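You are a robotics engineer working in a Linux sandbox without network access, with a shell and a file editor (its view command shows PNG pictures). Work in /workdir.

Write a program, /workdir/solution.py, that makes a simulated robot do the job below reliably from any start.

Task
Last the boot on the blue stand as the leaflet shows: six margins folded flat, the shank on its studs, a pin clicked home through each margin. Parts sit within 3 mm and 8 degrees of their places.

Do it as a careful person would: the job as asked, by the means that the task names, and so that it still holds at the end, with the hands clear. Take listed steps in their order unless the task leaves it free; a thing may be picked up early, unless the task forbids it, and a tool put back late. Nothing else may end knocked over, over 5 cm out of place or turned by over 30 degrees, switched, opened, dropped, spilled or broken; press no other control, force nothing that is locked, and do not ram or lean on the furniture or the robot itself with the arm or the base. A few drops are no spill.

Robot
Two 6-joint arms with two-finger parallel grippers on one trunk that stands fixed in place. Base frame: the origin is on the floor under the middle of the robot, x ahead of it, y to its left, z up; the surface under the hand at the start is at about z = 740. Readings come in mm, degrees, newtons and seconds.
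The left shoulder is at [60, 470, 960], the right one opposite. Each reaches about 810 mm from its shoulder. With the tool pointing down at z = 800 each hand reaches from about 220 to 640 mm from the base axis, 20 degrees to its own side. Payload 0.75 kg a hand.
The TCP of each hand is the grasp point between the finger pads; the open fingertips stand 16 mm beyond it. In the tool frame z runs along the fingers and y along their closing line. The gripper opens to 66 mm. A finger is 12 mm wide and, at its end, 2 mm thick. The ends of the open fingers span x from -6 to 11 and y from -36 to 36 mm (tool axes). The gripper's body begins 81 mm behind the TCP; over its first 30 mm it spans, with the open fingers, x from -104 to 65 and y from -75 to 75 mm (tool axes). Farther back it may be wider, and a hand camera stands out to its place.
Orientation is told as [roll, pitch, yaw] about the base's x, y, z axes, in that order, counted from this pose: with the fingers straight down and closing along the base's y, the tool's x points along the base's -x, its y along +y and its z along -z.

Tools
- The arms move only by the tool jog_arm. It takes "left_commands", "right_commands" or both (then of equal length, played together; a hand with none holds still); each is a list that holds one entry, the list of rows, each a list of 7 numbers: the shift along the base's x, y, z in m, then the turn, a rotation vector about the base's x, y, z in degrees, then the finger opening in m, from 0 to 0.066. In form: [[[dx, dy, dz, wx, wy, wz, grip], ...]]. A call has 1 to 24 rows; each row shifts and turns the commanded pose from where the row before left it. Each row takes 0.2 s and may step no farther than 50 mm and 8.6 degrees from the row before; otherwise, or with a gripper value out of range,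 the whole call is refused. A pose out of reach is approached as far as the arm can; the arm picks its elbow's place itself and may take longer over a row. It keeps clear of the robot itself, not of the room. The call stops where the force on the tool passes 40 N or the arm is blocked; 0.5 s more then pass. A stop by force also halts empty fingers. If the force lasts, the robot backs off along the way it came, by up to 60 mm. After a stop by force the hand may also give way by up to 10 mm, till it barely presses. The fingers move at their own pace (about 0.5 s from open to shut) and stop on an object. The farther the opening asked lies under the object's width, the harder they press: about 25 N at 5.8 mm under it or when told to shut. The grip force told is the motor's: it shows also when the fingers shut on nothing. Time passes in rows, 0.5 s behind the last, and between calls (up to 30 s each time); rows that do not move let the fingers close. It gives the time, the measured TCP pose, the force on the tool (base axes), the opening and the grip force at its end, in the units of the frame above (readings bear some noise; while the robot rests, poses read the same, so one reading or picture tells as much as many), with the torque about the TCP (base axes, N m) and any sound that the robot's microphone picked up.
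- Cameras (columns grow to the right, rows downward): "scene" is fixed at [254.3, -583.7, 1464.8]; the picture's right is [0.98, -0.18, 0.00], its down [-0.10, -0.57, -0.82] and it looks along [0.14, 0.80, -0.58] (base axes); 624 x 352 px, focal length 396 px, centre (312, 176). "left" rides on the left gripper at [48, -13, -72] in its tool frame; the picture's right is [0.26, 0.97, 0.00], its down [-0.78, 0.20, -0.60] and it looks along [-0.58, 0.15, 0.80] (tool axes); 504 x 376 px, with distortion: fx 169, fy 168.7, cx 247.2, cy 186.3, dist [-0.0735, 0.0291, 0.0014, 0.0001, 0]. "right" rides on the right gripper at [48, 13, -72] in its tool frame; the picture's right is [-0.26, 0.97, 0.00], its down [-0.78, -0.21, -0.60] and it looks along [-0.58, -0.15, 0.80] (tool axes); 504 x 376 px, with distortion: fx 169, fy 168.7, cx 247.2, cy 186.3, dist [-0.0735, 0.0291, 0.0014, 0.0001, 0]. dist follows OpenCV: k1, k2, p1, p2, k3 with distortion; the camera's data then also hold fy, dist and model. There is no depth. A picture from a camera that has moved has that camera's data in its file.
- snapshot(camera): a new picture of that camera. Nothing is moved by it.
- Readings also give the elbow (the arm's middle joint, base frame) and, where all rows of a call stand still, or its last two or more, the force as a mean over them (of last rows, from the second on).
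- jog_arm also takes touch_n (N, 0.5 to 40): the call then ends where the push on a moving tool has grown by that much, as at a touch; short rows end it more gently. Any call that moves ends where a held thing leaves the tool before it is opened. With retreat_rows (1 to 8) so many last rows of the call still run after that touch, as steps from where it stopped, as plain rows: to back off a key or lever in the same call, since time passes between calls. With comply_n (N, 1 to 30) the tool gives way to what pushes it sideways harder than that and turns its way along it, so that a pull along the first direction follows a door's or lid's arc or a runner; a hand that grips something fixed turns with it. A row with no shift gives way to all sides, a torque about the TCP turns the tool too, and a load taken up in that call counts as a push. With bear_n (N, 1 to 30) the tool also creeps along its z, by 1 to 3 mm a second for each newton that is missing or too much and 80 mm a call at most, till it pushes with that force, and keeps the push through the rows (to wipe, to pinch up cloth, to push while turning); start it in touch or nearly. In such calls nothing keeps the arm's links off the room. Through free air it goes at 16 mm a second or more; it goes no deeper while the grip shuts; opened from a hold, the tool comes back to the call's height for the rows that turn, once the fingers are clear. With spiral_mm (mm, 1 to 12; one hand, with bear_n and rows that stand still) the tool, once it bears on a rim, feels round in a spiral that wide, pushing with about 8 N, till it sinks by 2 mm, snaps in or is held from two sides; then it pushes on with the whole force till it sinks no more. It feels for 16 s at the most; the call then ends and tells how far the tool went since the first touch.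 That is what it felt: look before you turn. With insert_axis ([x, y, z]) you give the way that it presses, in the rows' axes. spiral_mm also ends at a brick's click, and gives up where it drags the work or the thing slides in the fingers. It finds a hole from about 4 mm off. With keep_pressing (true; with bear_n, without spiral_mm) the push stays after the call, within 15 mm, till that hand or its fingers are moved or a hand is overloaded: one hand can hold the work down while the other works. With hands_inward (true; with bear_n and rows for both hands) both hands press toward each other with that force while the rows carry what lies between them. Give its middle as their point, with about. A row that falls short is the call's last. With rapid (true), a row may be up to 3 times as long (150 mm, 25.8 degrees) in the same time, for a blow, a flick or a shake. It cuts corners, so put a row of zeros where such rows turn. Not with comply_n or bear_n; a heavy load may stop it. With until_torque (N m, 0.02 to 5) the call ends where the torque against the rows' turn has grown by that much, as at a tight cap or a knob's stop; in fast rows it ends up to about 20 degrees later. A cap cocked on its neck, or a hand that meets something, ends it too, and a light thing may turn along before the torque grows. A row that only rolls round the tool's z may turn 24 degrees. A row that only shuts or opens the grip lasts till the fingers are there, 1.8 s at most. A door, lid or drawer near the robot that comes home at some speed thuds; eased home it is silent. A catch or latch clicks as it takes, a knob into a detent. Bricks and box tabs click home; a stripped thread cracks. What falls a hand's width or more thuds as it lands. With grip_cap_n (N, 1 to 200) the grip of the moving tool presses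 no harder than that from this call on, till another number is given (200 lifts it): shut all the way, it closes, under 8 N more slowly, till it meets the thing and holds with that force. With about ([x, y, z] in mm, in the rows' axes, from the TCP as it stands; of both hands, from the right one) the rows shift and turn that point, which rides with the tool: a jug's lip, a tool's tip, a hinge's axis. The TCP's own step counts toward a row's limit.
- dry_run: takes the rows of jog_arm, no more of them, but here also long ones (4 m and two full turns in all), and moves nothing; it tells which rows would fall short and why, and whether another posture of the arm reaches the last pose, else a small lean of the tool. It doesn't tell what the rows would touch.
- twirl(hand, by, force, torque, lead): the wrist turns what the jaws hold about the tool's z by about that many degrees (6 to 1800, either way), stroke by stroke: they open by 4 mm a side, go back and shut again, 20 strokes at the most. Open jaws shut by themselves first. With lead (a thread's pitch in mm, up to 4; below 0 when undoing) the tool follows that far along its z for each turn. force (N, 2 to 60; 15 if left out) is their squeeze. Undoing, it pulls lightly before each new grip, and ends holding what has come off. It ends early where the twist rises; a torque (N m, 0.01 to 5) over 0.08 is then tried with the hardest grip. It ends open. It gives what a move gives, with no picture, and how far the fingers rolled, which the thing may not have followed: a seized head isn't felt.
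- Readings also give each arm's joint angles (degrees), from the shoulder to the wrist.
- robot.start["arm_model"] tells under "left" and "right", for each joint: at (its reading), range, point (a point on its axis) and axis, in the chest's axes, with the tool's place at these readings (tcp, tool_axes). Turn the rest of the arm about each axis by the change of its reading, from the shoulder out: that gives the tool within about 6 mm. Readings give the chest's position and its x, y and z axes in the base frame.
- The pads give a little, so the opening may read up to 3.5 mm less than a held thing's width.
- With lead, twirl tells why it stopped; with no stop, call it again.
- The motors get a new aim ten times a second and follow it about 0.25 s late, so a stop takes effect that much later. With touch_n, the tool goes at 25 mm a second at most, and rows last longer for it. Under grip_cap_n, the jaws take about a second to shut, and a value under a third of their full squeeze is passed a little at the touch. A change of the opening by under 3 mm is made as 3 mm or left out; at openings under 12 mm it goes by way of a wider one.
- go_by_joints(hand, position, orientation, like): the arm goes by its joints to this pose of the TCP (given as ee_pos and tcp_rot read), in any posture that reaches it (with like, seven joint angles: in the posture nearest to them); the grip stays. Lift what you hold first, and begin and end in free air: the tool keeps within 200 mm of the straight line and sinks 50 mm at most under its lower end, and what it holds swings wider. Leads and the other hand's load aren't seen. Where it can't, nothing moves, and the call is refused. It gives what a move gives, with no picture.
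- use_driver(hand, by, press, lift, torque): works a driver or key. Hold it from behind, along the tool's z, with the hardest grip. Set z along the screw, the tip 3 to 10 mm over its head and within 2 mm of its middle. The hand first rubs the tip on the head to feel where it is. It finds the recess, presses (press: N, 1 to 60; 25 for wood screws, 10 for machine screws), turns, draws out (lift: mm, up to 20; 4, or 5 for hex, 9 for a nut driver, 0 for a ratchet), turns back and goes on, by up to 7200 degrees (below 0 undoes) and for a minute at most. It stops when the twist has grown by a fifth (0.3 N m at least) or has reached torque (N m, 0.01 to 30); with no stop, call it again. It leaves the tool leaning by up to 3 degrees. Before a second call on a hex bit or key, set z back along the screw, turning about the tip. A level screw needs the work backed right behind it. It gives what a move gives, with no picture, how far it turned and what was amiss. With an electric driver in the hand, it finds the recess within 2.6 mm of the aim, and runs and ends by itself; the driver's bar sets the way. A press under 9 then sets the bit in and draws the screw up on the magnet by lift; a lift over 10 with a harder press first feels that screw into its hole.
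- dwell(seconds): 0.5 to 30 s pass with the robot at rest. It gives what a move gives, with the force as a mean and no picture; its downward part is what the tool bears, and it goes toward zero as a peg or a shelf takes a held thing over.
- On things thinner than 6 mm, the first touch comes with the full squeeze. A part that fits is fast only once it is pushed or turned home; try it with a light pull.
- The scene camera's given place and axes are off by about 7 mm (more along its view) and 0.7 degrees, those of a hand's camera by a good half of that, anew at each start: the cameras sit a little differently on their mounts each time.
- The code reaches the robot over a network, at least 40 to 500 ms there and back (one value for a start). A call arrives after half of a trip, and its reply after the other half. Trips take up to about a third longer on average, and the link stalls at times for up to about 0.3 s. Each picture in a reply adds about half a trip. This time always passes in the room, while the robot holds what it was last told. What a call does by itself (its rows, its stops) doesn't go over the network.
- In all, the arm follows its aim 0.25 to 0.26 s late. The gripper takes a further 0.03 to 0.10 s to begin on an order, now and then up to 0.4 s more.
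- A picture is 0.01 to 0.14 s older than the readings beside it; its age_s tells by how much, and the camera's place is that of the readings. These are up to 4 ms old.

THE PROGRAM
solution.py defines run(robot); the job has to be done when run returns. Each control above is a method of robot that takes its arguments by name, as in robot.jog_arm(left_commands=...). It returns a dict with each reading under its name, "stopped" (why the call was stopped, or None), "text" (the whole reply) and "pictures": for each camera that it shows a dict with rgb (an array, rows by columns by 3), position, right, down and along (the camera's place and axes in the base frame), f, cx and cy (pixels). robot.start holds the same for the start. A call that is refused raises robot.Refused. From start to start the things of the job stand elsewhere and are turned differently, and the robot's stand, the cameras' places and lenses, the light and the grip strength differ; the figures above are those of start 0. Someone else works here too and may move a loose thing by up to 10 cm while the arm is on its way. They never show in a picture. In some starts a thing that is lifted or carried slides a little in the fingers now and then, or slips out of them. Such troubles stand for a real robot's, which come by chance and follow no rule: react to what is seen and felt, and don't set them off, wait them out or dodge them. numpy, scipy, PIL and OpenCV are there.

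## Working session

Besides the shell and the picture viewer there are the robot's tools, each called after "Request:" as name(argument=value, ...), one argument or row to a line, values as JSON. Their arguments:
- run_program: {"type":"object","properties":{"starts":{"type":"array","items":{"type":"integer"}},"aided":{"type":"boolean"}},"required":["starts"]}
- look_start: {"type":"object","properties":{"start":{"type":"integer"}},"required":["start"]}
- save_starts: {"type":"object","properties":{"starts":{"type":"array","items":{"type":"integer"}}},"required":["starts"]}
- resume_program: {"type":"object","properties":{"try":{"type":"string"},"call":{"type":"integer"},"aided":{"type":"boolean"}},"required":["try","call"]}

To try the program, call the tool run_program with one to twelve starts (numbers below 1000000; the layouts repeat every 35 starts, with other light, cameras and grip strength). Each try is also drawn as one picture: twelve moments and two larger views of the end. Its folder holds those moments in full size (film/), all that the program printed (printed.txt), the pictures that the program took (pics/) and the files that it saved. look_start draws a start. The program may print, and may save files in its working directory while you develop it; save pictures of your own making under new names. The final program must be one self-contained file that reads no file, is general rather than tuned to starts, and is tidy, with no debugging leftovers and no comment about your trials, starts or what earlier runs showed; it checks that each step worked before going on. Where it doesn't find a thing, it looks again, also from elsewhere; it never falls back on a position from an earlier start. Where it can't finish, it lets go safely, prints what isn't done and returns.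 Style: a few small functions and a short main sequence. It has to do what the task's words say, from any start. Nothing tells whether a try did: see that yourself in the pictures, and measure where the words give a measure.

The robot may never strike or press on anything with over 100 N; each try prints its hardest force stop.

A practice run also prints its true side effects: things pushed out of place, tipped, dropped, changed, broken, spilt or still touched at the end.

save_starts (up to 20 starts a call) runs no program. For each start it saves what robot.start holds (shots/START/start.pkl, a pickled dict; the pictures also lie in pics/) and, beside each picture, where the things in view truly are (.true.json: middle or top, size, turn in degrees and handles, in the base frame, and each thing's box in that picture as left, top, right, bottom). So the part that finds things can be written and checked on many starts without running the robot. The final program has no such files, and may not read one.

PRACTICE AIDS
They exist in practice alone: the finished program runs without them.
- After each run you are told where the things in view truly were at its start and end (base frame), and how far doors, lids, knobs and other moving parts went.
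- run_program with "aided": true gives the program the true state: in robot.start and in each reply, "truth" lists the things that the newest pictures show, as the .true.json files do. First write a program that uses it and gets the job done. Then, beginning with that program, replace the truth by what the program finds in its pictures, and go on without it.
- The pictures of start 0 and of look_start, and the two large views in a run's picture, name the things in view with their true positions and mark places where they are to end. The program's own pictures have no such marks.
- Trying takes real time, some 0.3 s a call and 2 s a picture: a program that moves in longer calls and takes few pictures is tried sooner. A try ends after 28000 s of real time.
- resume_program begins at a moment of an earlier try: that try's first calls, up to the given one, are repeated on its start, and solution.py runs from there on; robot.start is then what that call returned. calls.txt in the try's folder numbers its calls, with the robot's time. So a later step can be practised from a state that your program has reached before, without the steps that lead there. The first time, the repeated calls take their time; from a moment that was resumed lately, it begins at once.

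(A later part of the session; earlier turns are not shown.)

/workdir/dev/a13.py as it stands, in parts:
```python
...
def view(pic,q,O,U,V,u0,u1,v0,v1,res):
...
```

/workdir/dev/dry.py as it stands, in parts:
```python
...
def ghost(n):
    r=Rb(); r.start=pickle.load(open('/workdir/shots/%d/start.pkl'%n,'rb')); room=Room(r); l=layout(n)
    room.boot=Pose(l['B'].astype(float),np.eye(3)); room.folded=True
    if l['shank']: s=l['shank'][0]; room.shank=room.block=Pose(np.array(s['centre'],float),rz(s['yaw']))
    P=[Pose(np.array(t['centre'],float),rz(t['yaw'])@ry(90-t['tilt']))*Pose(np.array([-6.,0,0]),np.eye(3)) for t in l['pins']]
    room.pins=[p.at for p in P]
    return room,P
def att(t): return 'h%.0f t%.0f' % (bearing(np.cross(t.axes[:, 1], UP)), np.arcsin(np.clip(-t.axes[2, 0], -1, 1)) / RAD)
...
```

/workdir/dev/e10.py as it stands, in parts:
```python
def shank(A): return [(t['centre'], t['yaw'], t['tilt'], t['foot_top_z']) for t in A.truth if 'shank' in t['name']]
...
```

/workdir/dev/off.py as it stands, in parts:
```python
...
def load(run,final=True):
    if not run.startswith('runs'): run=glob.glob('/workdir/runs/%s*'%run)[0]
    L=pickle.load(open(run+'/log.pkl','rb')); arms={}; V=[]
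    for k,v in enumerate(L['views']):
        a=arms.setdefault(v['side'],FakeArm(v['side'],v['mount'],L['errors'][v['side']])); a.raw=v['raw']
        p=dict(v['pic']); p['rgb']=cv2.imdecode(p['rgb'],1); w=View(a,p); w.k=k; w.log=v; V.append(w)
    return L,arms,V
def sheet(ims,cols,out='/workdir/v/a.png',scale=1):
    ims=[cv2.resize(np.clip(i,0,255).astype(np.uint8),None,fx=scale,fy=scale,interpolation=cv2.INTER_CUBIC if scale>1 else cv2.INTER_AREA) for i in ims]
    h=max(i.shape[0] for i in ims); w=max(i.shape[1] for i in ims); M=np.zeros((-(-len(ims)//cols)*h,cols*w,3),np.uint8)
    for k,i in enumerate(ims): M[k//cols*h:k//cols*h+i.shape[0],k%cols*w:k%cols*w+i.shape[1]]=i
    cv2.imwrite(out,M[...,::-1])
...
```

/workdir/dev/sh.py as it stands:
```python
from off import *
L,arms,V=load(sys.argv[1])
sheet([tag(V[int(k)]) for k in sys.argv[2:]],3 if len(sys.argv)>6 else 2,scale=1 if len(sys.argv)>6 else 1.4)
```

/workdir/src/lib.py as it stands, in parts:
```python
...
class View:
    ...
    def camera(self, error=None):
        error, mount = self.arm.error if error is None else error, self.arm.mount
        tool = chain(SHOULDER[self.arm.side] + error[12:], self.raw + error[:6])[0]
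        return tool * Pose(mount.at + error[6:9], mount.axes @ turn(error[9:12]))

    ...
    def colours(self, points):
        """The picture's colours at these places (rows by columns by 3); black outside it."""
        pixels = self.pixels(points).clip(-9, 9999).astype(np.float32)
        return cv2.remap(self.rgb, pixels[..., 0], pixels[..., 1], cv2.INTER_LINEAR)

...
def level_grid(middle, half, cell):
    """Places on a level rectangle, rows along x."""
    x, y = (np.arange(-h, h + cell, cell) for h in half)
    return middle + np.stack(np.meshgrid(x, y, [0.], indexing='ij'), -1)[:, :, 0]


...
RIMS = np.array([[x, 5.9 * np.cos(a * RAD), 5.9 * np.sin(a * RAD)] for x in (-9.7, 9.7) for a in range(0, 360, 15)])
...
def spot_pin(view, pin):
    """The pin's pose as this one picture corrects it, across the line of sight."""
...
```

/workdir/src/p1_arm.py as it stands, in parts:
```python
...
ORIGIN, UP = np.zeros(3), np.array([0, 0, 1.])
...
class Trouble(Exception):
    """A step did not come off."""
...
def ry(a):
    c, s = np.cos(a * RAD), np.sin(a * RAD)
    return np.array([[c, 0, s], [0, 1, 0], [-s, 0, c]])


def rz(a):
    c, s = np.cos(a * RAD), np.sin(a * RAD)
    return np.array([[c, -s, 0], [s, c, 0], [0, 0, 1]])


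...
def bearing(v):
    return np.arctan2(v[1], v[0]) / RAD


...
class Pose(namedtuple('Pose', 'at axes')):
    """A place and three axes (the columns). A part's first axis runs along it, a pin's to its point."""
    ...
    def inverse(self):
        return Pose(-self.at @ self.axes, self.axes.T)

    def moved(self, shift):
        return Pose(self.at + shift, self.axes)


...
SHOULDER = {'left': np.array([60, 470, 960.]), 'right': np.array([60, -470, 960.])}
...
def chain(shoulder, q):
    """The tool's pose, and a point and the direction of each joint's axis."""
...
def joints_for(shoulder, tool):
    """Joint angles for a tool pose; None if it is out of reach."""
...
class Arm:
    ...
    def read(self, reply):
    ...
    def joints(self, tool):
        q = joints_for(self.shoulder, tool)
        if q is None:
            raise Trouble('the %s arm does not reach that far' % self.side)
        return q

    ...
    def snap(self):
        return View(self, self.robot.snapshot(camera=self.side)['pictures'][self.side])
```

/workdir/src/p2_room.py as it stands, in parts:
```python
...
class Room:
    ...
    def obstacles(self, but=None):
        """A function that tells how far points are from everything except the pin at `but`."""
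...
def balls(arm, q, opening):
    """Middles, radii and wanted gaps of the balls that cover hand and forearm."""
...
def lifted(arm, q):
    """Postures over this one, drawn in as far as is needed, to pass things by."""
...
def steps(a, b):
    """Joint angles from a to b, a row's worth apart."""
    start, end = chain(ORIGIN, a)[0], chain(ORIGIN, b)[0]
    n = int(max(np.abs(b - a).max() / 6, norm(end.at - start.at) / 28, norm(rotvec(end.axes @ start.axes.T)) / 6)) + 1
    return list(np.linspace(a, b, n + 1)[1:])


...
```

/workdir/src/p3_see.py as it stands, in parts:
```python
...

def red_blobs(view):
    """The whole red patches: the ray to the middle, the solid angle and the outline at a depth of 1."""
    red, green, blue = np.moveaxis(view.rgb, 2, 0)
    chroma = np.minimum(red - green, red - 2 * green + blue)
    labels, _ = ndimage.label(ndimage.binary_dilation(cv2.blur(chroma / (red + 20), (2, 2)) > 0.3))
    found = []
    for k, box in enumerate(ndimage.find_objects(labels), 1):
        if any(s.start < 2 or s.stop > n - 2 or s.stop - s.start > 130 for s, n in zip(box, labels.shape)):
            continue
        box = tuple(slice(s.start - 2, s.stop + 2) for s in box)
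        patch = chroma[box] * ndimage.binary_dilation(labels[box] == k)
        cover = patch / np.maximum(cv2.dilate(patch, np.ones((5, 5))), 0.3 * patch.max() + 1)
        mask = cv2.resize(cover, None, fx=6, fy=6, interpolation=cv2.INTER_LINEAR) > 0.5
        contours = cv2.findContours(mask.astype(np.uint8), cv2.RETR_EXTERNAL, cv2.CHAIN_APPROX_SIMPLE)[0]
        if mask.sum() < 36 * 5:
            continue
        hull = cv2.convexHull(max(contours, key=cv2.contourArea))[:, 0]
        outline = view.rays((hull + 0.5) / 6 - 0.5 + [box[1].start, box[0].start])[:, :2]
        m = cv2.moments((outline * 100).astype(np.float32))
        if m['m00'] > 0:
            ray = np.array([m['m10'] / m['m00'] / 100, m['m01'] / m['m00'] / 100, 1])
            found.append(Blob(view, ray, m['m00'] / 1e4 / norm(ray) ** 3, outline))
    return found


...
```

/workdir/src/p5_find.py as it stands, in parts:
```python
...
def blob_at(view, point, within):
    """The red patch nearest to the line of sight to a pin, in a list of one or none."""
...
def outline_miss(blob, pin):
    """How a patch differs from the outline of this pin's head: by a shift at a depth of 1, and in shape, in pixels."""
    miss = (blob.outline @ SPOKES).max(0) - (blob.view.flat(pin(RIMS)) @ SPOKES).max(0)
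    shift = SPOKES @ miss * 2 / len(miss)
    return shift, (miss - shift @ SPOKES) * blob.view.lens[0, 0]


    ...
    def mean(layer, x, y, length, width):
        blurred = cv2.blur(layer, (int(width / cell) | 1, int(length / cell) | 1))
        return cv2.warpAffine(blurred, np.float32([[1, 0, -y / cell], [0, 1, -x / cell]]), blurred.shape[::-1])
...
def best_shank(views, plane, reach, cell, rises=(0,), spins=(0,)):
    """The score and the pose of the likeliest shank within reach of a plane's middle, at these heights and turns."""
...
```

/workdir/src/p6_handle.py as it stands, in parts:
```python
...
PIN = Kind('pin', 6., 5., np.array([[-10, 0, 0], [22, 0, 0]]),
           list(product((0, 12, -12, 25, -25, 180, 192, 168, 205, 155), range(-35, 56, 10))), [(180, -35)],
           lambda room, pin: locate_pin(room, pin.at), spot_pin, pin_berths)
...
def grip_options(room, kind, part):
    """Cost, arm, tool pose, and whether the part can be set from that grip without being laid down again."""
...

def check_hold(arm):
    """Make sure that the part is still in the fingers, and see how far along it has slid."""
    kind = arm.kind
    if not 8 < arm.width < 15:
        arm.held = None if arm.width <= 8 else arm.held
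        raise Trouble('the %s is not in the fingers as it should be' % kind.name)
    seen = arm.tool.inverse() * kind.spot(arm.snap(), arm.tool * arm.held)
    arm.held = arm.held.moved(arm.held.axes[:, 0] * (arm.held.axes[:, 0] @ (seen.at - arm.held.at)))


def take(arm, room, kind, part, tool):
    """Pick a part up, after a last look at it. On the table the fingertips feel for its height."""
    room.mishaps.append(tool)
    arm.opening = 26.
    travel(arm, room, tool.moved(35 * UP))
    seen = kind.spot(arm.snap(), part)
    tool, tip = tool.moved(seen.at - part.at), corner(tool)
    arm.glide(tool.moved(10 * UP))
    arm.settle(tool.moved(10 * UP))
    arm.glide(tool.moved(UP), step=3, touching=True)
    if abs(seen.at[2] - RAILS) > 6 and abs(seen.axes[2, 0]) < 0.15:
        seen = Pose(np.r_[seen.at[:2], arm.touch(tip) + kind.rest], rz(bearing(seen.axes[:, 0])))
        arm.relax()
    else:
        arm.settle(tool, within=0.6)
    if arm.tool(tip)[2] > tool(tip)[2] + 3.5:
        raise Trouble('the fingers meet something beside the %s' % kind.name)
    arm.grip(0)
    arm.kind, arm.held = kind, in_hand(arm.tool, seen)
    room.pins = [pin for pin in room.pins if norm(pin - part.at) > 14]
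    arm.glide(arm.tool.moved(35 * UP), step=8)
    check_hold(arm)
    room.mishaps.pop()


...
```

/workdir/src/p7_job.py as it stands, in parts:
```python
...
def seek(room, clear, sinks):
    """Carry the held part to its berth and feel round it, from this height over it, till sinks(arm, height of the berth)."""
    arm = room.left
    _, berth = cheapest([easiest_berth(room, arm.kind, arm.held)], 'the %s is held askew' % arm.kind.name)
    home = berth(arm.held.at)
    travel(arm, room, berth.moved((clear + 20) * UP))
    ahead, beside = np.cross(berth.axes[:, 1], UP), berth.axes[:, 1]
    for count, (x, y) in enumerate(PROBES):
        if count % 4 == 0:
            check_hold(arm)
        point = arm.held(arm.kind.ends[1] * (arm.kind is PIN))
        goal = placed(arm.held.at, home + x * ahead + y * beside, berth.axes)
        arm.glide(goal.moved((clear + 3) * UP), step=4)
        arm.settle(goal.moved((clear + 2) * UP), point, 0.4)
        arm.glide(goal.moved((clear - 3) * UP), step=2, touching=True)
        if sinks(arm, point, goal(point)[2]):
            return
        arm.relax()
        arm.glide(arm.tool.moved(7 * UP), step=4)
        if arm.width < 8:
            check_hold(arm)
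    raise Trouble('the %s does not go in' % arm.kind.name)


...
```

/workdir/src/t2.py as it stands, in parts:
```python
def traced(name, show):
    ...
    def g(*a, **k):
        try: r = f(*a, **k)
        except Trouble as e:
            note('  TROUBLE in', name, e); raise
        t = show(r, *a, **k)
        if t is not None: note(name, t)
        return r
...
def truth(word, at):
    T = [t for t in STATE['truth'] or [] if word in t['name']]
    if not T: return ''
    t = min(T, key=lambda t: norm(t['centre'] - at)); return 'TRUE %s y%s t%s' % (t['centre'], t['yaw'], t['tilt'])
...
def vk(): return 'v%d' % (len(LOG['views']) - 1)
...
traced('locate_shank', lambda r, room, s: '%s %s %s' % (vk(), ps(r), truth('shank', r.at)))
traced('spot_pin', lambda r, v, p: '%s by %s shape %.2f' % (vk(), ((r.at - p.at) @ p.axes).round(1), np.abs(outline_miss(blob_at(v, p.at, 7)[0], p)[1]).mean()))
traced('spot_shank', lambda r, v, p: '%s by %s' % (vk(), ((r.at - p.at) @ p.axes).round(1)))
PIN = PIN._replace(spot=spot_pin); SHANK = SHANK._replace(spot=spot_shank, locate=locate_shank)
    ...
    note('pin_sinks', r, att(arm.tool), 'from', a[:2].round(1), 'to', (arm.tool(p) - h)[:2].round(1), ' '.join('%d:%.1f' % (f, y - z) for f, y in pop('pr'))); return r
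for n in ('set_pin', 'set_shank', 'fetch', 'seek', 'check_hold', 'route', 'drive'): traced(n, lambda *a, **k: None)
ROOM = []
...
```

Request:
run_program(
  starts=[35],
  aided=true,
)

```text
start 35: the program ran to its end; ended at 1768 s after 821 calls; force stops 0; side effects: lasting pin0 is still touched; picture: runs/016_start35/film.png
truly, at the start (base frame, mm): steel shank middle [493.0, 30.0, 762.0], turned -90.0 degrees; red lasting pin middle [311.0, 7.0, 746.0], turned 82.0 degrees; red lasting pin middle [383.0, -58.0, 746.0], turned 104.0 degrees; red lasting pin middle [324.0, 117.0, 746.0], turned -60.0 degrees; red lasting pin middle [454.0, -105.0, 746.0], turned -177.0 degrees; red lasting pin middle [297.0, 186.0, 746.0], turned 150.0 degrees; near ball margin middle [424.0, 221.0, 926.0], turned to 77.9 degrees (shut 0.0, open 80.0); near waist margin middle [430.0, 274.0, 926.0], turned to 75.9 degrees (shut 0.0, open 80.0); near heel margin middle [434.0, 327.0, 926.0], turned to 77.1 degrees (shut 0.0, open 80.0); far ball margin middle [500.0, 221.0, 926.0], turned to 76.6 degrees (shut 0.0, open 80.0); far waist margin middle [496.0, 274.0, 926.0], turned to 74.1 degrees (shut 0.0, open 80.0); far heel margin middle [492.0, 327.0, 926.0], turned to 74.5 degrees (shut 0.0, open 80.0); pin block middle [448.0, 30.0, 750.0], turned -90.0 degrees; orange heel lift middle [460.0, -220.0, 744.0], turned -88.0 degrees; brown heel lift middle [369.0, -310.0, 744.0], turned -100.0 degrees
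truly, at the end (base frame, mm): steel shank middle [463.0, 294.0, 919.0], turned 90.0 degrees; red lasting pin middle [487.0, 272.0, 958.0], turned 51.0 degrees; red lasting pin middle [350.0, 184.0, 746.0], turned 150.0 degrees; red lasting pin middle [353.0, 252.0, 746.0], turned 112.0 degrees; red lasting pin middle [354.0, 114.0, 746.0], turned 131.0 degrees; red lasting pin middle [490.0, 222.0, 923.0], turned 120.0 degrees; red lasting pin middle [297.0, 186.0, 746.0], turned 150.0 degrees; far waist margin middle [489.0, 273.0, 918.0], turned to 4.2 degrees (shut 0.0, open 80.0); far heel margin middle [486.0, 327.0, 918.0], turned to 0.2 degrees (shut 0.0, open 80.0); near waist margin middle [437.0, 273.0, 918.0], turned to 0.8 degrees (shut 0.0, open 80.0); far ball margin middle [493.0, 221.0, 917.0], turned to -0.0 degrees (shut 0.0, open 80.0); near heel margin middle [441.0, 327.0, 917.0], turned to -0.0 degrees (shut 0.0, open 80.0); near ball margin middle [432.0, 221.0, 917.0], turned to -0.0 degrees (shut 0.0, open 80.0); press bar middle [338.0, -495.0, 746.0], turned -90.0 degrees; pin block middle [448.0, 30.0, 750.0], turned -90.0 degrees; brown heel lift middle [369.0, -310.0, 744.0], turned -100.0 degrees
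truly, parts that move: near ball margin turns from 0 (shut) to 80 (open) degrees: 77.9 at the start, -0 to 77.9 on the way, -0 at the end; near waist margin turns from 0 (shut) to 80 (open) degrees: 75.9 at the start, -0 to 75.9 on the way, 0.8 at the end; near heel margin turns from 0 (shut) to 80 (open) degrees: 77.1 at the start, -0 to 77.1 on the way, -0 at the end; far ball margin turns from 0 (shut) to 80 (open) degrees: 76.6 at the start, -0 to 76.6 on the way, -0 at the end; far waist margin turns from 0 (shut) to 80 (open) degrees: 74.1 at the start, -0 to 74.1 on the way, 4.2 at the end; far heel margin turns from 0 (shut) to 80 (open) degrees: 74.5 at the start, -0 to 74.5 on the way, 0.2 at the end
check_hold(arm)
    ~~~~~~~~~~^^^^^
  File "solution.py", line 1286, in g
    try: r = f(*a, **k)
             ~^^^^^^^^^
  File "solution.py", line 1000, in check_hold
    seen = arm.tool.inverse() * kind.spot(arm.snap(), arm.tool * arm.held)
                                ~~~~~~~~~^^^^^^^^^^^^^^^^^^^^^^^^^^^^^^^^^
  File "solution.py", line 1286, in g
    try: r = f(*a, **k)
             ~^^^^^^^^^
  File "solution.py", line 809, in spot_pin
    raise Trouble('the pin is not where it was')
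<run_path>.Trouble: the pin is not where it was

[821 1767s] END real 1170 s, cpu 49 s, 199 pictures
```

```bash
cd /workdir && grep '^\[' runs/016_start35/printed.txt | cut -c1-200 | head -130
```

```text
[56 120s] calibrate [-1.46  0.44 -0.31  2.62 -1.27  0.31 -0.84  1.24  3.18  0.4   0.31  0.22 -0.38  0.85  0.74] [-1.32 -0.44  0.38  2.52  2.01 -0.8  -6.88 -0.53  4.45  0.77 -0.13 -0.14  0.4  -0.85  0.
[56 120s]   best_shank 10 1.14 [490.   29.3 762. ] y-93 e0
[56 120s]   best_shank 10 0.65 [ 448.2 -148.3  742. ] y-99 e0
[56 120s]   best_shank 10 0.57 [446.4 297.8 921. ] y-93 e0
[56 120s] survey v26 shank [490.   29.3 762. ] y-93 e0 pins [[573.0, 118.0, 748.0], [382.0, -64.0, 749.0], [457.0, -107.0, 747.0], [320.0, 122.0, 747.0], [308.0, 2.0, 748.0], [300.0, 185.0, 747.0]]
[65 146s]   touch left [917.8, 917.7]
[76 163s]   touch left [919.2, 918.8, 918.8]
[86 179s]   touch left [918.4, 918.4]
[91 188s] fold_side v27 [74.1, -0.0, 76.6, 74.5, -0.0, -0.0]
[99 205s]   touch left [917.6, 917.5]
[109 221s]   touch left [919.2, 917.1, 917.1]
[119 237s]   touch left [917.2, 917.2]
[124 246s] fold_side v28 [4.2, -0.0, -0.0, 0.2, -0.0, -0.0]
[130 266s]   best_shank 2 2.30 [491.   27.2 762. ] y-91 e0
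[130 266s]   best_shank 2 2.48 [491.   27.2 762. ] y-91 e0
[130 266s] locate_shank v30 [491.   27.2 762. ] y-91 e0 TRUE [493.0, 30.0, 762.0] y-90.0 t0
[133 277s]   best_shank 1 2.83 [490.5  27.2 762. ] y-91 e0
[133 277s] spot_shank v31 by [-0.  -0.5  0. ]
[148 294s]   best_shank 1 2.56 [492.6  27.8 793.5] y-90 e-0
[148 294s] spot_shank v32 by [ 0.  -0.5 -0. ]
[148 294s] take left h-91 t25 w11.8 held [ 4.  -0.  15.6] a155 TRUE [495.0, 30.0, 794.0] y-90.0 t0
[152 309s]   best_shank 1 1.77 [466.5 289.7 949.9] y90 e1
[152 309s] spot_shank v33 by [-0.5 -0.5 -0. ]
[160 320s]   touch left [918.9, 918.9]
[160 320s] shank_sinks True 0.9 at [-0.6  0.3]
[173 341s]   touch left [922.2, 922.2]
[179 350s] press_on 1.1
[185 362s]   best_shank 3 2.60 [465.1 292.4 918. ] y-91 e0
[185 362s] studs_show v34 True
[188 372s] cheapest cost 16.9 (the left camera gets no view)
[192 389s] fit_pin miss 0.71 [574.  117.3 745.8] y90 e-1
[192 389s] locate_pin v38 [574.  117.3 745.8] y-90 e1 shaft [0.0, 0.04, 0.49, 0.15] TRUE [574.0, 115.0, 746.0] y-91.0 t90
[192 389s] cheapest cost 19.5 (no hand gets a grip on the pin)
[192 389s]   TROUBLE in route the left arm finds no clear way
[192 389s]   TROUBLE in drive the left arm finds no clear way
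[192 389s]   TROUBLE in take the left arm finds no clear way
[192 389s]   TROUBLE in fetch the left arm finds no clear way
[192 389s]   TROUBLE in set_pin the left arm finds no clear way
[224 456s] survey v51 shank [490.   29.3 762. ] y-93 e0 pins [[457.0, -107.0, 747.0], [382.0, -65.0, 747.0], [573.0, 118.0, 748.0], [320.0, 123.0, 748.0], [308.0, 1.0, 748.0], [301.0, 185.0, 748.0]]
[229 469s] locate_pin v53 [ 456.3 -105.   745.2] y-177 e1 shaft [0.24, 0.29, 0.0, 0.0] TRUE [454.0, -105.0, 746.0] y-177.0 t90
[232 476s] spot_pin v54 by [-1.6  2.   0.3] shape 0.11
[236 483s]   touch right [742.9]
[240 488s] spot_pin v55 by [1.  0.2 0. ] shape 0.23
[240 488s] take right h3 t15 w10.7 held [ 5.3  0.  12.5] a-15 TRUE [455.0, -105.0, 779.0] y-33.0 t90
[245 501s]   touch right [744.6, 744.5]
[248 506s] lay_down right h141 t15 [ 342.9 -100.7  746. ] y-40 e0
[257 536s] locate_pin v57 [345.5 -99.5 744.4] y-40 e2 shaft [0.02, 0.04, 0.29, 0.16] TRUE [353.0, -101.0, 746.0] y51.0 t90
[260 546s] spot_pin v58 by [-1.2  0.4 -0. ] shape 0.36
[266 554s]   touch left [742.2]
[270 558s] spot_pin v59 by [-0.1 -0.8  0.1] shape 0.54
[270 558s] take left h140 t-35 w10.7 held [ 3.3 -0.  12.7] a35 TRUE [353.0, -101.0, 778.0] y52.0 t90
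[273 568s]   TROUBLE in spot_pin the pin is not where it was
[273 568s]   TROUBLE in check_hold the pin is not where it was
[273 568s]   TROUBLE in seek the pin is not where it was
[273 568s]   TROUBLE in set_pin the pin is not where it was
[280 584s]   touch left [744.5, 744.6]
[283 589s] lay_down left h-120 t-35 [348.1 179.2 746. ] y60 e0
[313 647s] survey v73 shank [490.   29.3 762. ] y-93 e0 pins [[382.0, -65.0, 747.0], [573.0, 118.0, 747.0], [308.0, 2.0, 747.0], [320.0, 123.0, 747.0], [301.0, 184.0, 747.0], [349.0, 180.0, 748.0]]
[320 671s] locate_pin v75 [381.6 -64.6 745.5] y104 e2 shaft [0.25, 0.74, 0.01, 0.0] TRUE [383.0, -58.0, 746.0] y104.0 t90
[324 684s] spot_pin v76 by [ 1.7 -0.5  0.1] shape 0.31
[333 695s]   touch right [742.9]
[337 700s] spot_pin v77 by [-1.7  0.5 -0.1] shape 0.43
[337 700s] take right h104 t15 w10.7 held [ 5.2  0.  10.8] a165 TRUE [384.0, -57.0, 780.0] y-108.0 t90
[342 714s]   touch right [744.3, 744.3]
[345 718s] lay_down right h-21 t15 [346.4 -65.6 746. ] y-20 e0
[352 740s] locate_pin v79 [347.3 -64.4 746.5] y-21 e-3 shaft [0.02, 0.06, 0.36, 0.0] TRUE [355.0, -66.0, 746.0] y70.0 t90
[355 750s] spot_pin v80 by [-0.6 -0.   0. ] shape 0.47
[361 758s]   touch left [742.0, 742.1]
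[365 763s] spot_pin v81 by [ 0.1 -0.4  0. ] shape 0.54
[365 763s] take left h159 t-35 w10.7 held [ 2.2  0.  12.1] a35 TRUE [354.0, -70.0, 778.0] y70.0 t90
[368 772s]   TROUBLE in spot_pin the pin is not where it was
[368 772s]   TROUBLE in check_hold the pin is not where it was
[368 772s]   TROUBLE in seek the pin is not where it was
[368 772s]   TROUBLE in set_pin the pin is not where it was
[376 790s]   touch left [745.0, 744.5, 744.5]
[379 795s] lay_down left h-159 t-35 [347.6 249.2 746. ] y21 e0
[408 855s] survey v95 shank [490.   29.3 762. ] y-93 e0 pins [[348.0, 180.0, 749.0], [572.0, 118.0, 748.0], [320.0, 123.0, 748.0], [301.0, 184.0, 748.0], [348.0, 250.0, 749.0], [308.0, 2.0, 748.0]]
[415 880s] locate_pin v97 [349.  179.9 745.2] y60 e-1 shaft [0.35, 0.14, 0.02, 0.05] TRUE [351.0, 185.0, 746.0] y151.0 t90
[418 890s] spot_pin v98 by [-0.2  0.3 -0. ] shape 0.45
[422 896s]   touch left [741.5]
[426 901s] spot_pin v99 by [-0.4 -0.4  0. ] shape 0.52
[426 901s] take left h-120 t-35 w10.7 held [ 3.6 -0.  12.6] a35 TRUE [352.0, 184.0, 780.0] y151.0 t90
[429 910s] spot_pin v100 by [ 0.1  0.2 -0. ] shape 0.63
[442 927s] TEXT ['heard: snap']
[443 928s] pin_sinks True h-90 t55 from [0.  0.7] to [-0.1  0.9] 6:5.6 9:4.4 12:3.7 15:3.1 18:-0.8 20:-0.9
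[449 941s] cheapest cost 16.9 (the left camera gets no view)
[453 958s] locate_pin v102 [573.8 116.5 745.8] y-90 e0 shaft [0.01, 0.03, 0.51, 0.31] TRUE [574.0, 115.0, 746.0] y-91.0 t90
[453 958s] cheapest cost 23.7 (no hand gets a grip on the pin)
[457 972s] spot_pin v103 by [ 0.6 -1.  -0.3] shape 0.25
[467 985s]   touch left [740.1, 740.0]
[471 990s]   TROUBLE in spot_pin the pin is not where it was
[471 990s]   TROUBLE in check_hold the pin is not where it was
[471 990s]   TROUBLE in take the pin is not where it was
[471 990s]   TROUBLE in fetch the pin is not where it was
[471 990s]   TROUBLE in set_pin the pin is not where it was
[478 1011s]   touch left [744.7, 744.5]
[481 1016s] lay_down left h60 t16 [346.6 181.7 746. ] y60 e0
[511 1078s] survey v117 shank [490.   29.3 762. ] y-93 e0 pins [[340.0, 175.0, 748.0], [348.0, 251.0, 749.0], [301.0, 185.0, 748.0], [320.0, 123.0, 748.0], [308.0, 2.0, 748.0]]
[518 1102s] locate_pin v119 [340.9 174.5 744.8] y51 e-2 shaft [0.3, 0.17, 0.01, 0.04] TRUE [344.0, 179.0, 746.0] y141.0 t90
[521 1111s] spot_pin v120 by [ 0.   0.2 -0. ] shape 0.42
[528 1120s]   touch left [741.7]
[532 1125s] spot_pin v121 by [-0.7 -0.3  0. ] shape 0.44
[532 1125s] take left h-129 t-35 w10.7 held [ 4.2  0.  12.8] a35 TRUE [343.0, 180.0, 780.0] y142.0 t90
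[535 1133s]   TROUBLE in spot_pin the pin is not where it was
[535 1133s]   TROUBLE in check_hold the pin is not where it was
[535 1133s]   TROUBLE in seek the pin is not where it was
[535 1133s]   TROUBLE in set_pin the pin is not where it was
[542 1150s]   touch left [744.3, 744.3]
[545 1155s] lay_down left h-120 t-35 [347.1 178.2 746. ] y60 e0
[575 1212s] survey v135 shank [490.   29.3 762. ] y-93 e0 pins [[320.0, 123.0, 747.0], [308.0, 2.0, 748.0], [301.0, 184.0, 747.0], [347.0, 179.0, 748.0], [348.0, 250.0, 748.0]]
[581 1231s] locate_pin v137 [318.8 122.1 744. ] y-61 e-0 shaft [0.01, 0.02, 0.25, 0.21] TRUE [324.0, 117.0, 746.0] y-60.0 t90
[584 1242s] spot_pin v138 by [ 0.8  0.7 -0.1] shape 0.37
[591 1252s]   touch left [741.6, 741.5]
[595 1257s] spot_pin v139 by [ 0.6 -0.4  0.1] shape 0.39
[595 1257s] take left h94 t-35 w10.4 held [ 3.2  0.  12.8] a35 TRUE [323.0, 117.0, 781.0] y26.0 t92
[598 1270s]   TROUBLE in spot_pin the pin is not where it was
[598 1270s]   TROUBLE in check_hold the pin is not where it was
[598 1270s]   TROUBLE in seek the pin is not where it was
[598 1270s]   TROUBLE in set_pin the pin is not where it was
[605 1288s]   touch left [744.7, 744.8]
[608 1292s] lay_down left h-140 t-35 [348.  110.7 746. ] y40 e0
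[638 1354s] survey v153 shank [490.   29.3 762. ] y-93 e0 pins [[308.0, 2.0, 748.0], [348.0, 111.0, 748.0], [301.0, 184.0, 748.0], [347.0, 178.0, 748.0], [348.0, 250.0, 749.0]]
[644 1374s] locate_pin v155 [307.5   1.6 745.2] y82 e-1 shaft [0.21, 0.52, 0.0, 0.02] TRUE [311.0, 7.0, 746.0] y82.0 t90
[648 1388s] spot_pin v156 by [ 2.  -1.   0.1] shape 0.22
[657 1399s]   touch right [743.2]
[661 1404s] spot_pin v157 by [-2.5  0.4 -0.1] shape 0.37
[661 1404s] take right h82 t15 w10.7 held [ 4.2 -0.  11.1] a164 TRUE [309.0, 7.0, 779.0] y97.0 t90
[665 1415s]   touch right [744.4, 744.3]
[668 1420s] lay_down right h-20 t16 [345.  -68.3 746. ] y-20 e0
[675 1442s] locate_pin v159 [346.  -67.3 746.9] y-21 e-2 shaft [0.38, 0.0, 0.02, 0.04] TRUE [354.0, -68.0, 746.0] y70.0 t90
```

```bash
cd /workdir && python dev/sh.py 016_start35 59 60 82 100 103 104
```

```text
(no output)
```

View /workdir/v/a.png

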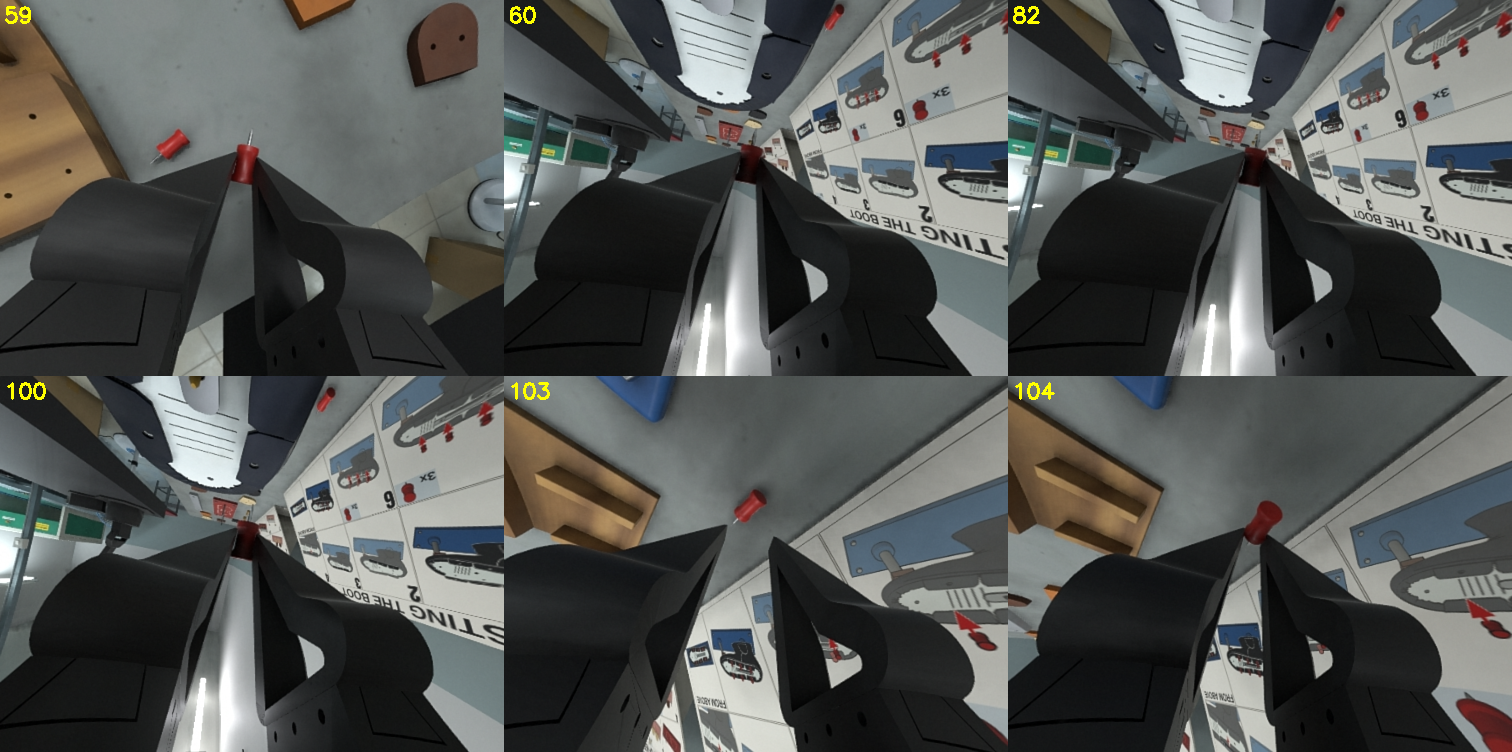

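```bash
cd /workdir && cat > dev/b10.py <<'E'
from off import *
import re
def redness(rgb):
    red, green, blue = np.moveaxis(rgb, -1, 0)
    return np.minimum(red - green, red - 2 * green + blue) / (red + 20)
def spot2(view, pin, axes):
    plane = Pose(pin.at, axes)
    eye, rims = plane.inverse()(view.camera().at), (plane.inverse() * pin)(RIMS)
    shadow = (rims + (rims - eye) * rims[:, 2:] / (eye[2] - rims[:, 2:]))[:, 1::-1]
    pattern = cv2.fillConvexPoly(np.zeros((241, 241), np.float32), cv2.convexHull(np.int32(4 * shadow + 120.5)), 1)
    pattern -= cv2.blur(pattern, (21, 21))
    red=redness(view.colours(plane(level_grid(ORIGIN, (38, 38), 0.25)))).clip(0, 0.6)
    _, score, _, (column, row) = cv2.minMaxLoc(cv2.matchTemplate(red, pattern, cv2.TM_CCORR))
    return 2 * score / np.abs(pattern).sum(), np.array([row, column, 32]) / 4 - 8, red, pattern
L,arms,V=load('016_start35')
ims=[]
for v in V:
    if v.log['by'].startswith('check_hold') and 10<v.log['width']<11.2 and v.arm.side=='left':
        tool=chain(SHOULDER['left']+v.arm.error[12:],v.raw+v.arm.error[:6])[0]
        pin=tool*Pose(np.array([3.3,0,12.7]),ry(-35))
        s,d,red,pat=spot2(v,pin,pin.axes)
        try: o=((spot_pin(v,pin).at-pin.at)@pin.axes)
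        except Trouble: o=None
        print(v.k,v.log['by'],'%.2f'%s,d,o)
        im=np.dstack([red*400]*3); im[32:-32,32:-32,1]+=pat*200; ims.append(im)
sheet(ims[:18],6,scale=0.8)
E
cd dev && python b10.py
```

```text
59 check_hold<g 0.32 [ 0.   -0.25  0.  ] [-0.01 -0.75  0.09]
60 check_hold<g 0.18 [ 0.   -0.75  0.  ] None
81 check_hold<g 0.30 [-1.5  -0.25  0.  ] [-1.31 -0.4   0.05]
82 check_hold<g 0.17 [-1.5  -0.75  0.  ] None
99 check_hold<g 0.31 [ 0.   -0.25  0.  ] [ 0.21 -0.35  0.04]
100 check_hold<g 0.18 [ 0.  -0.5  0. ] [ 0.31  0.22 -0.03]
104 check_hold<g 0.12 [8.   0.75 0.  ] None
121 check_hold<g 0.31 [ 0.75 -0.25  0.  ] [ 0.82 -0.27  0.03]
122 check_hold<g 0.16 [ 0.75 -0.75  0.  ] None
139 check_hold<g 0.32 [-0.25 -0.25  0.  ] [-0.05 -0.45  0.05]
140 check_hold<g 0.15 [ 0. -1.  0.] None
161 check_hold<g 0.32 [0. 0. 0.] [-0.11 -0.35  0.04]
162 check_hold<g 0.15 [ 0.  -0.5  0. ] None
179 check_hold<g 0.31 [-1.   -0.25  0.  ] [-0.83 -0.31  0.04]
180 check_hold<g 0.14 [-1.   -0.25  0.  ] None
197 check_hold<g 0.31 [ 0.   -0.25  0.  ] [ 0.31 -0.43  0.05]
198 check_hold<g 0.15 [ 0.25 -0.5   0.  ] None
```

View /workdir/v/a.png

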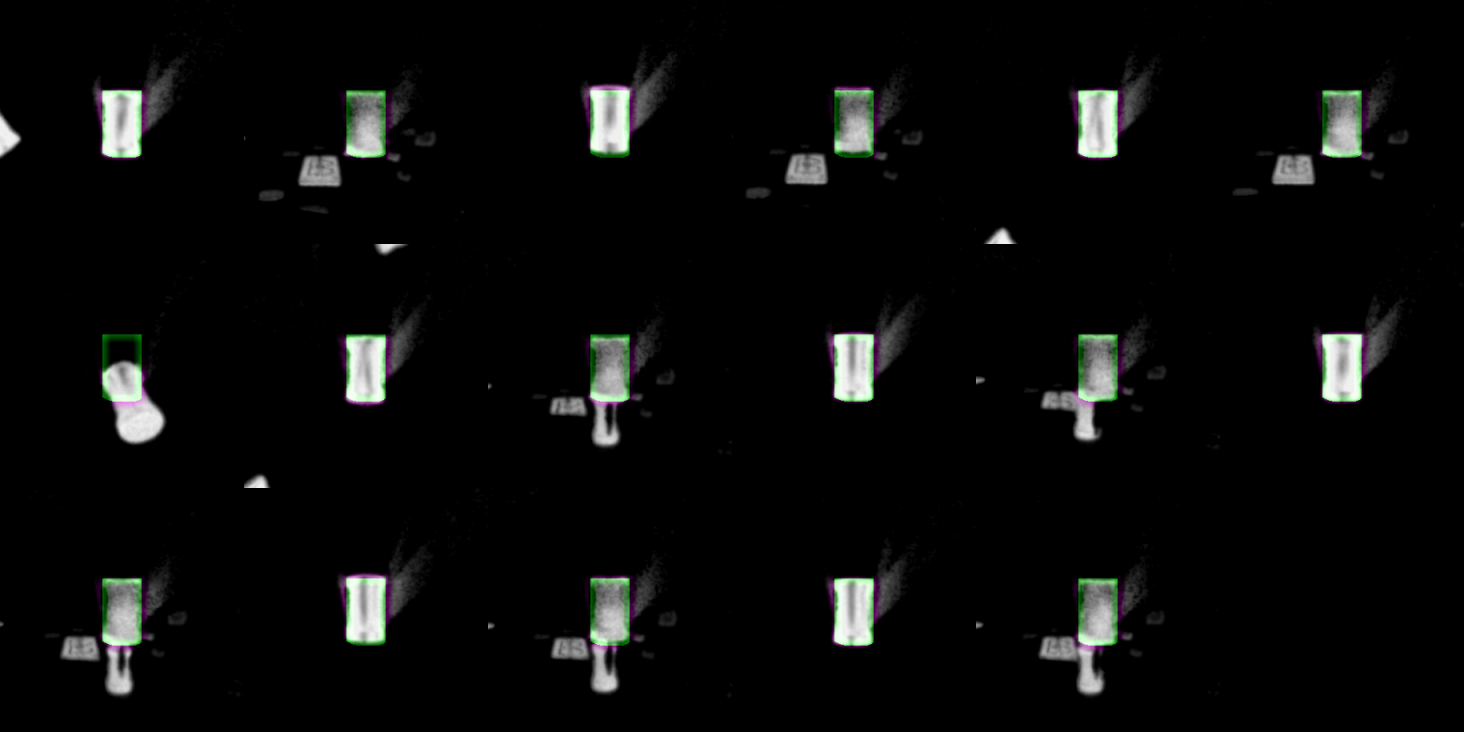

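```bash
cd /workdir && cat > dev/ed.py <<'E'
def sub(f,a,b):
    f='/workdir/src/'+f; s=open(f).read(); assert s.count(a)==1,(f,a,s.count(a)); open(f,'w').write(s.replace(a,b))
def func(f,name,new):
    "replace a top-level function"
    import re
    f='/workdir/src/'+f; s=open(f).read(); m=re.search(r'^def %s\(.*?(?=\n\n\n|\Z)'%name,s,re.S|re.M); assert m,name
    open(f,'w').write(s[:m.start()]+new.strip('\n')+s[m.end():]+('\n\n\n' if m.end()==len(s) else ''))
E
cd dev && python - <<'E'
from ed import *
func('p5_find.py','spot_pin','''
def spot_pin(view, pin, axes):
    """The pin's pose as this one picture corrects it, along the first two of these axes."""
    plane = Pose(pin.at, axes)
    eye, rims = plane.inverse()(view.camera().at), (plane.inverse() * pin)(RIMS)
    shadow = (rims + (rims - eye) * rims[:, 2:] / (eye[2] - rims[:, 2:]))[:, 1::-1]
    pattern = cv2.fillConvexPoly(np.zeros((241, 241), np.float32), cv2.convexHull(np.int32(4 * shadow + 120.5)), 1)
    pattern -= cv2.blur(pattern, (21, 21))
    colours = view.colours(plane(level_grid(ORIGIN, (38, 38), 0.25)))
    red = (redness(colours) / (colours[..., 0] + 20)).clip(0, 0.6)
    _, score, _, (column, row) = cv2.minMaxLoc(cv2.matchTemplate(red, pattern, cv2.TM_CCORR))
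    if score < 0.03 * np.abs(pattern).sum() or min(row, column, 64 - row, 64 - column) < 2:
        raise Trouble('the pin is not where it was')
    return Pose(plane([row / 4 - 8, column / 4 - 8, 0]), pin.axes)
''')
func('p5_find.py','spot_shank','''
def spot_shank(view, shank, axes):
    score, seen = best_shank([view], Pose(shank.at, axes), (9, 4), 0.5)
    if score < 0.6:
        raise Trouble('the shank is not where it was')
    return seen
''')
sub('p3_see.py','''def red_blobs(view):
    """The whole red patches: the ray to the middle, the solid angle and the outline at a depth of 1."""
    red, green, blue = np.moveaxis(view.rgb, 2, 0)
    chroma = np.minimum(red - green, red - 2 * green + blue)
    labels, _ = ndimage.label(ndimage.binary_dilation(cv2.blur(chroma / (red + 20), (2, 2)) > 0.3))''','''def redness(colours):
    red, green, blue = np.moveaxis(colours, -1, 0)
    return np.minimum(red - green, red - 2 * green + blue)


def red_blobs(view):
    """The whole red patches: the ray to the middle, the solid angle and the outline at a depth of 1."""
    chroma = redness(view.rgb)
    labels, _ = ndimage.label(ndimage.binary_dilation(cv2.blur(chroma / (view.rgb[..., 0] + 20), (2, 2)) > 0.3))''')
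func('p6_handle.py','check_hold','''
def check_hold(arm):
    if not 8 < arm.width < 15:
        arm.held = None if arm.width <= 8 else arm.held
        raise Trouble('the %s is not in the fingers as it should be' % arm.kind.name)


def look_at_hold(arm):
    """Make sure that the part is still in the fingers, and see how far along it has slid."""
    check_hold(arm)
    part = arm.tool * arm.held
    slide = part.inverse()(arm.kind.spot(arm.snap(), part, part.axes).at)[0]
    arm.held = arm.held.moved(slide * arm.held.axes[:, 0])
''')
sub('p6_handle.py',"seen = kind.spot(arm.snap(), part)","seen = kind.spot(arm.snap(), part, rz(bearing(part.axes[:, 0])))")
sub('p7_job.py',"""        if count % 4 == 0:
            check_hold(arm)""","""        if count % 4 == 0:
            look_at_hold(arm)""")
sub('p7_job.py',"""        if arm.width < 8:
            check_hold(arm)""","""        check_hold(arm)""")
sub('t2.py',"""traced('spot_pin', lambda r, v, p: '%s by %s shape %.2f' % (vk(), ((r.at - p.at) @ p.axes).round(1), np.abs(outline_miss(blob_at(v, p.at, 7)[0], p)[1]).mean()))
traced('spot_shank', lambda r, v, p:""","""traced('spot_pin', lambda r, v, p, ax: '%s by %s %s' % (vk(), ((r.at - p.at) @ p.axes).round(1), '' if not v.arm.held else 'at %s %s' % (r(np.array([6., 0, 0])).round(1), truth('lasting pin', r.at))))
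traced('spot_shank', lambda r, v, p, ax:""")
sub('t2.py',"'check_hold', 'route', 'drive')","'check_hold')")
E
cd .. && ./mk.sh src/t2.py && cat > dev/r1.py <<'E'
from dry import *
L,arms,V=load('016_start35')
room,P=ghost(0); room.boot=Pose(*L['boot']); room.block=Pose(np.array([490.,29.3,762]),rz(-93)); room.pins=L['pins']
a=room.left; a.error=L['errors']['left']; a.raw=V[38].raw; room.right.error=L['errors']['right']
pin=Pose(np.array([574.,117.3,745.8]),rz(-90))
opts=sorted(grip_options(room,PIN,pin),key=lambda o:o[0])
for o in opts[:8]: print('%.1f'%o[0],o[1].side,att(o[2]),o[3],joints_for(o[1].shoulder,o[2]))
D=room.obstacles()
def gap(q):
    m,r,_=balls(a,q,26); g=D(m)-r; return g.min().round(1),int(g.argmin())
goal=a.joints(opts[0][2].moved(35*UP)); print(a.q,att(a.tool),a.tool.at,gap(a.q),gap(goal))
for q in lifted(a,goal): print(q,[gap(x) for x in steps(goal,q)][:8])
for q in lifted(a,a.q): print(q,[gap(x) for x in steps(a.q,q)][:8])
E
cd dev && python r1.py | sed 's/np.float64//g'
```

```text
20.3 left h78 t-35 True [-23.17  69.48  38.23 -37.01  69.21 -88.57]
22.8 left h-65 t15 False [-31.92  63.09  44.7   -9.4   59.9   36.93]
26.9 left h-102 t35 False [-23.7   69.44  37.54 -36.85  69.49  90.53]
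28.3 left h78 t-35 False [-23.17  69.48  38.23 -37.01  69.21 -88.57]
31.3 left h78 t-25 False [-26.2   70.33  32.81 -25.5   72.12 -97.27]
33.6 left h-102 t25 False [-26.78  70.79  31.3  -25.32  72.82  81.73]
inf left h-90 t35 False [-24.47  61.99  52.91 -39.08  55.92  85.41]
inf left h-90 t35 True [-24.47  61.99  52.91 -39.08  55.92  85.41]
[ -64.     50.07   79.85   68.53   67.3  -123.1 ] h20 t60 [439.28  83.61 813.53] ((40.0), 7) ((2.8), 15)
[-23.17 -15.    95.   -36.41  71.46 -90.35] [((0.6), 15), ((8.9), 15), ((18.4), 4), ((28.5), 4), ((41.4), 3), ((56.4), 0), ((74.8), 0), ((96.1), 0)]
[-23.17 -15.    95.     0.    90.   -90.35] [((-0.6), 15), ((5.5), 15), ((11.6), 4), ((16.2), 3), ((20.4), 2), ((27.2), 0), ((42.7), 0), ((62.2), 0)]
[-22.71  53.34  53.77 -36.87  69.95 -88.58] [((-2.8), 15), ((-8.8), 15), ((-8.8), 15)]
[-22.2   42.98  61.66 -36.36  72.22 -89.72] [((-2.3), 15), ((-3.5), 15), ((1.8), 5), ((-1.5), 4), ((-1.5), 3)]
[-21.3   30.28  68.56 -35.44  77.44 -92.5 ] [((-1.1), 15), ((1.8), 15), ((8.8), 4), ((9.1), 4), ((12.9), 3), ((16.6), 0), ((31.2), 0), ((50.4), 0)]
[-21.3   29.59  56.31 -34.5   88.06 -99.97] [((1.2), 15), ((7.9), 15), ((17.1), 4), ((22.9), 4), ((31.3), 3), ((40.7), 0), ((56.4), 0), ((76.4), 0)]
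[-21.77  46.6   73.37 -40.53  60.43 -78.99] [((-3.7), 15), ((-11.6), 15), ((-20.7), 15), ((-31.1), 15), ((-42.9), 15), ((-51.3), 15)]
[-21.3   34.02  75.94 -37.48  68.49 -85.6 ] [((-3.0), 15), ((-8.2), 15), ((-5.1), 15), ((-7.9), 4), ((-14.2), 4), ((-18.2), 3), ((-19.6), 0)]
[-20.79  24.96  69.63 -35.    81.21 -94.58] [((-0.3), 15), ((3.0), 15), ((11.5), 5), ((12.4), 4), ((17.1), 3), ((21.9), 0), ((34.4), 0), ((52.2), 0)]
[ -64.    -15.     95.     68.53   67.3  -123.1 ] [((36.9), 4), ((35.8), 3), ((36.6), 3), ((43.3), 3), ((57.3), 1), ((73.9), 1), ((93.8), 1), ((115.3), 1)]
[ -64.   -15.    95.     0.    90.  -123.1] [((35.4), 3), ((28.8), 0), ((25.9), 0), ((29.7), 0), ((42.3), 0), ((60.8), 6), ((80.4), 6), ((103.0), 6)]
[ -64.     43.99   80.55   66.55   69.35 -117.76] [((35.8), 4), ((31.0), 3)]
[ -64.     37.81   79.19   64.17   72.51 -110.5 ] [((36.2), 4), ((33.0), 3), ((32.6), 3), ((37.7), 2)]
[-64.    31.85  73.45  61.41  77.87 -99.74] [((37.2), 4), ((36.1), 3), ((37.3), 3), ((43.9), 3), ((54.5), 1), ((70.2), 1), ((89.2), 1)]
[-64.    29.31  64.17  59.74  83.7  -89.31] [((38.2), 4), ((38.9), 3), ((41.6), 3), ((47.8), 3), ((59.2), 1), ((73.5), 1), ((91.2), 1), ((110.9), 1)]
[ -66.94   38.36   99.94   70.16   66.31 -132.44] [((40.6), 4), ((38.6), 3), ((38.6), 3), ((39.1), 0)]
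[ -67.95   23.12  103.35   65.35   71.5  -121.  ] [((34.8), 3), ((25.5), 0), ((17.4), 0), ((17.7), 0), ((25.5), 0), ((36.2), 6)]
[ -69.05   10.38   99.15   61.08   80.06 -105.87] [((35.6), 3), ((30.2), 3), ((26.4), 0), ((25.1), 0), ((33.9), 1), ((50.0), 1), ((69.5), 1), ((89.9), 7)]
```

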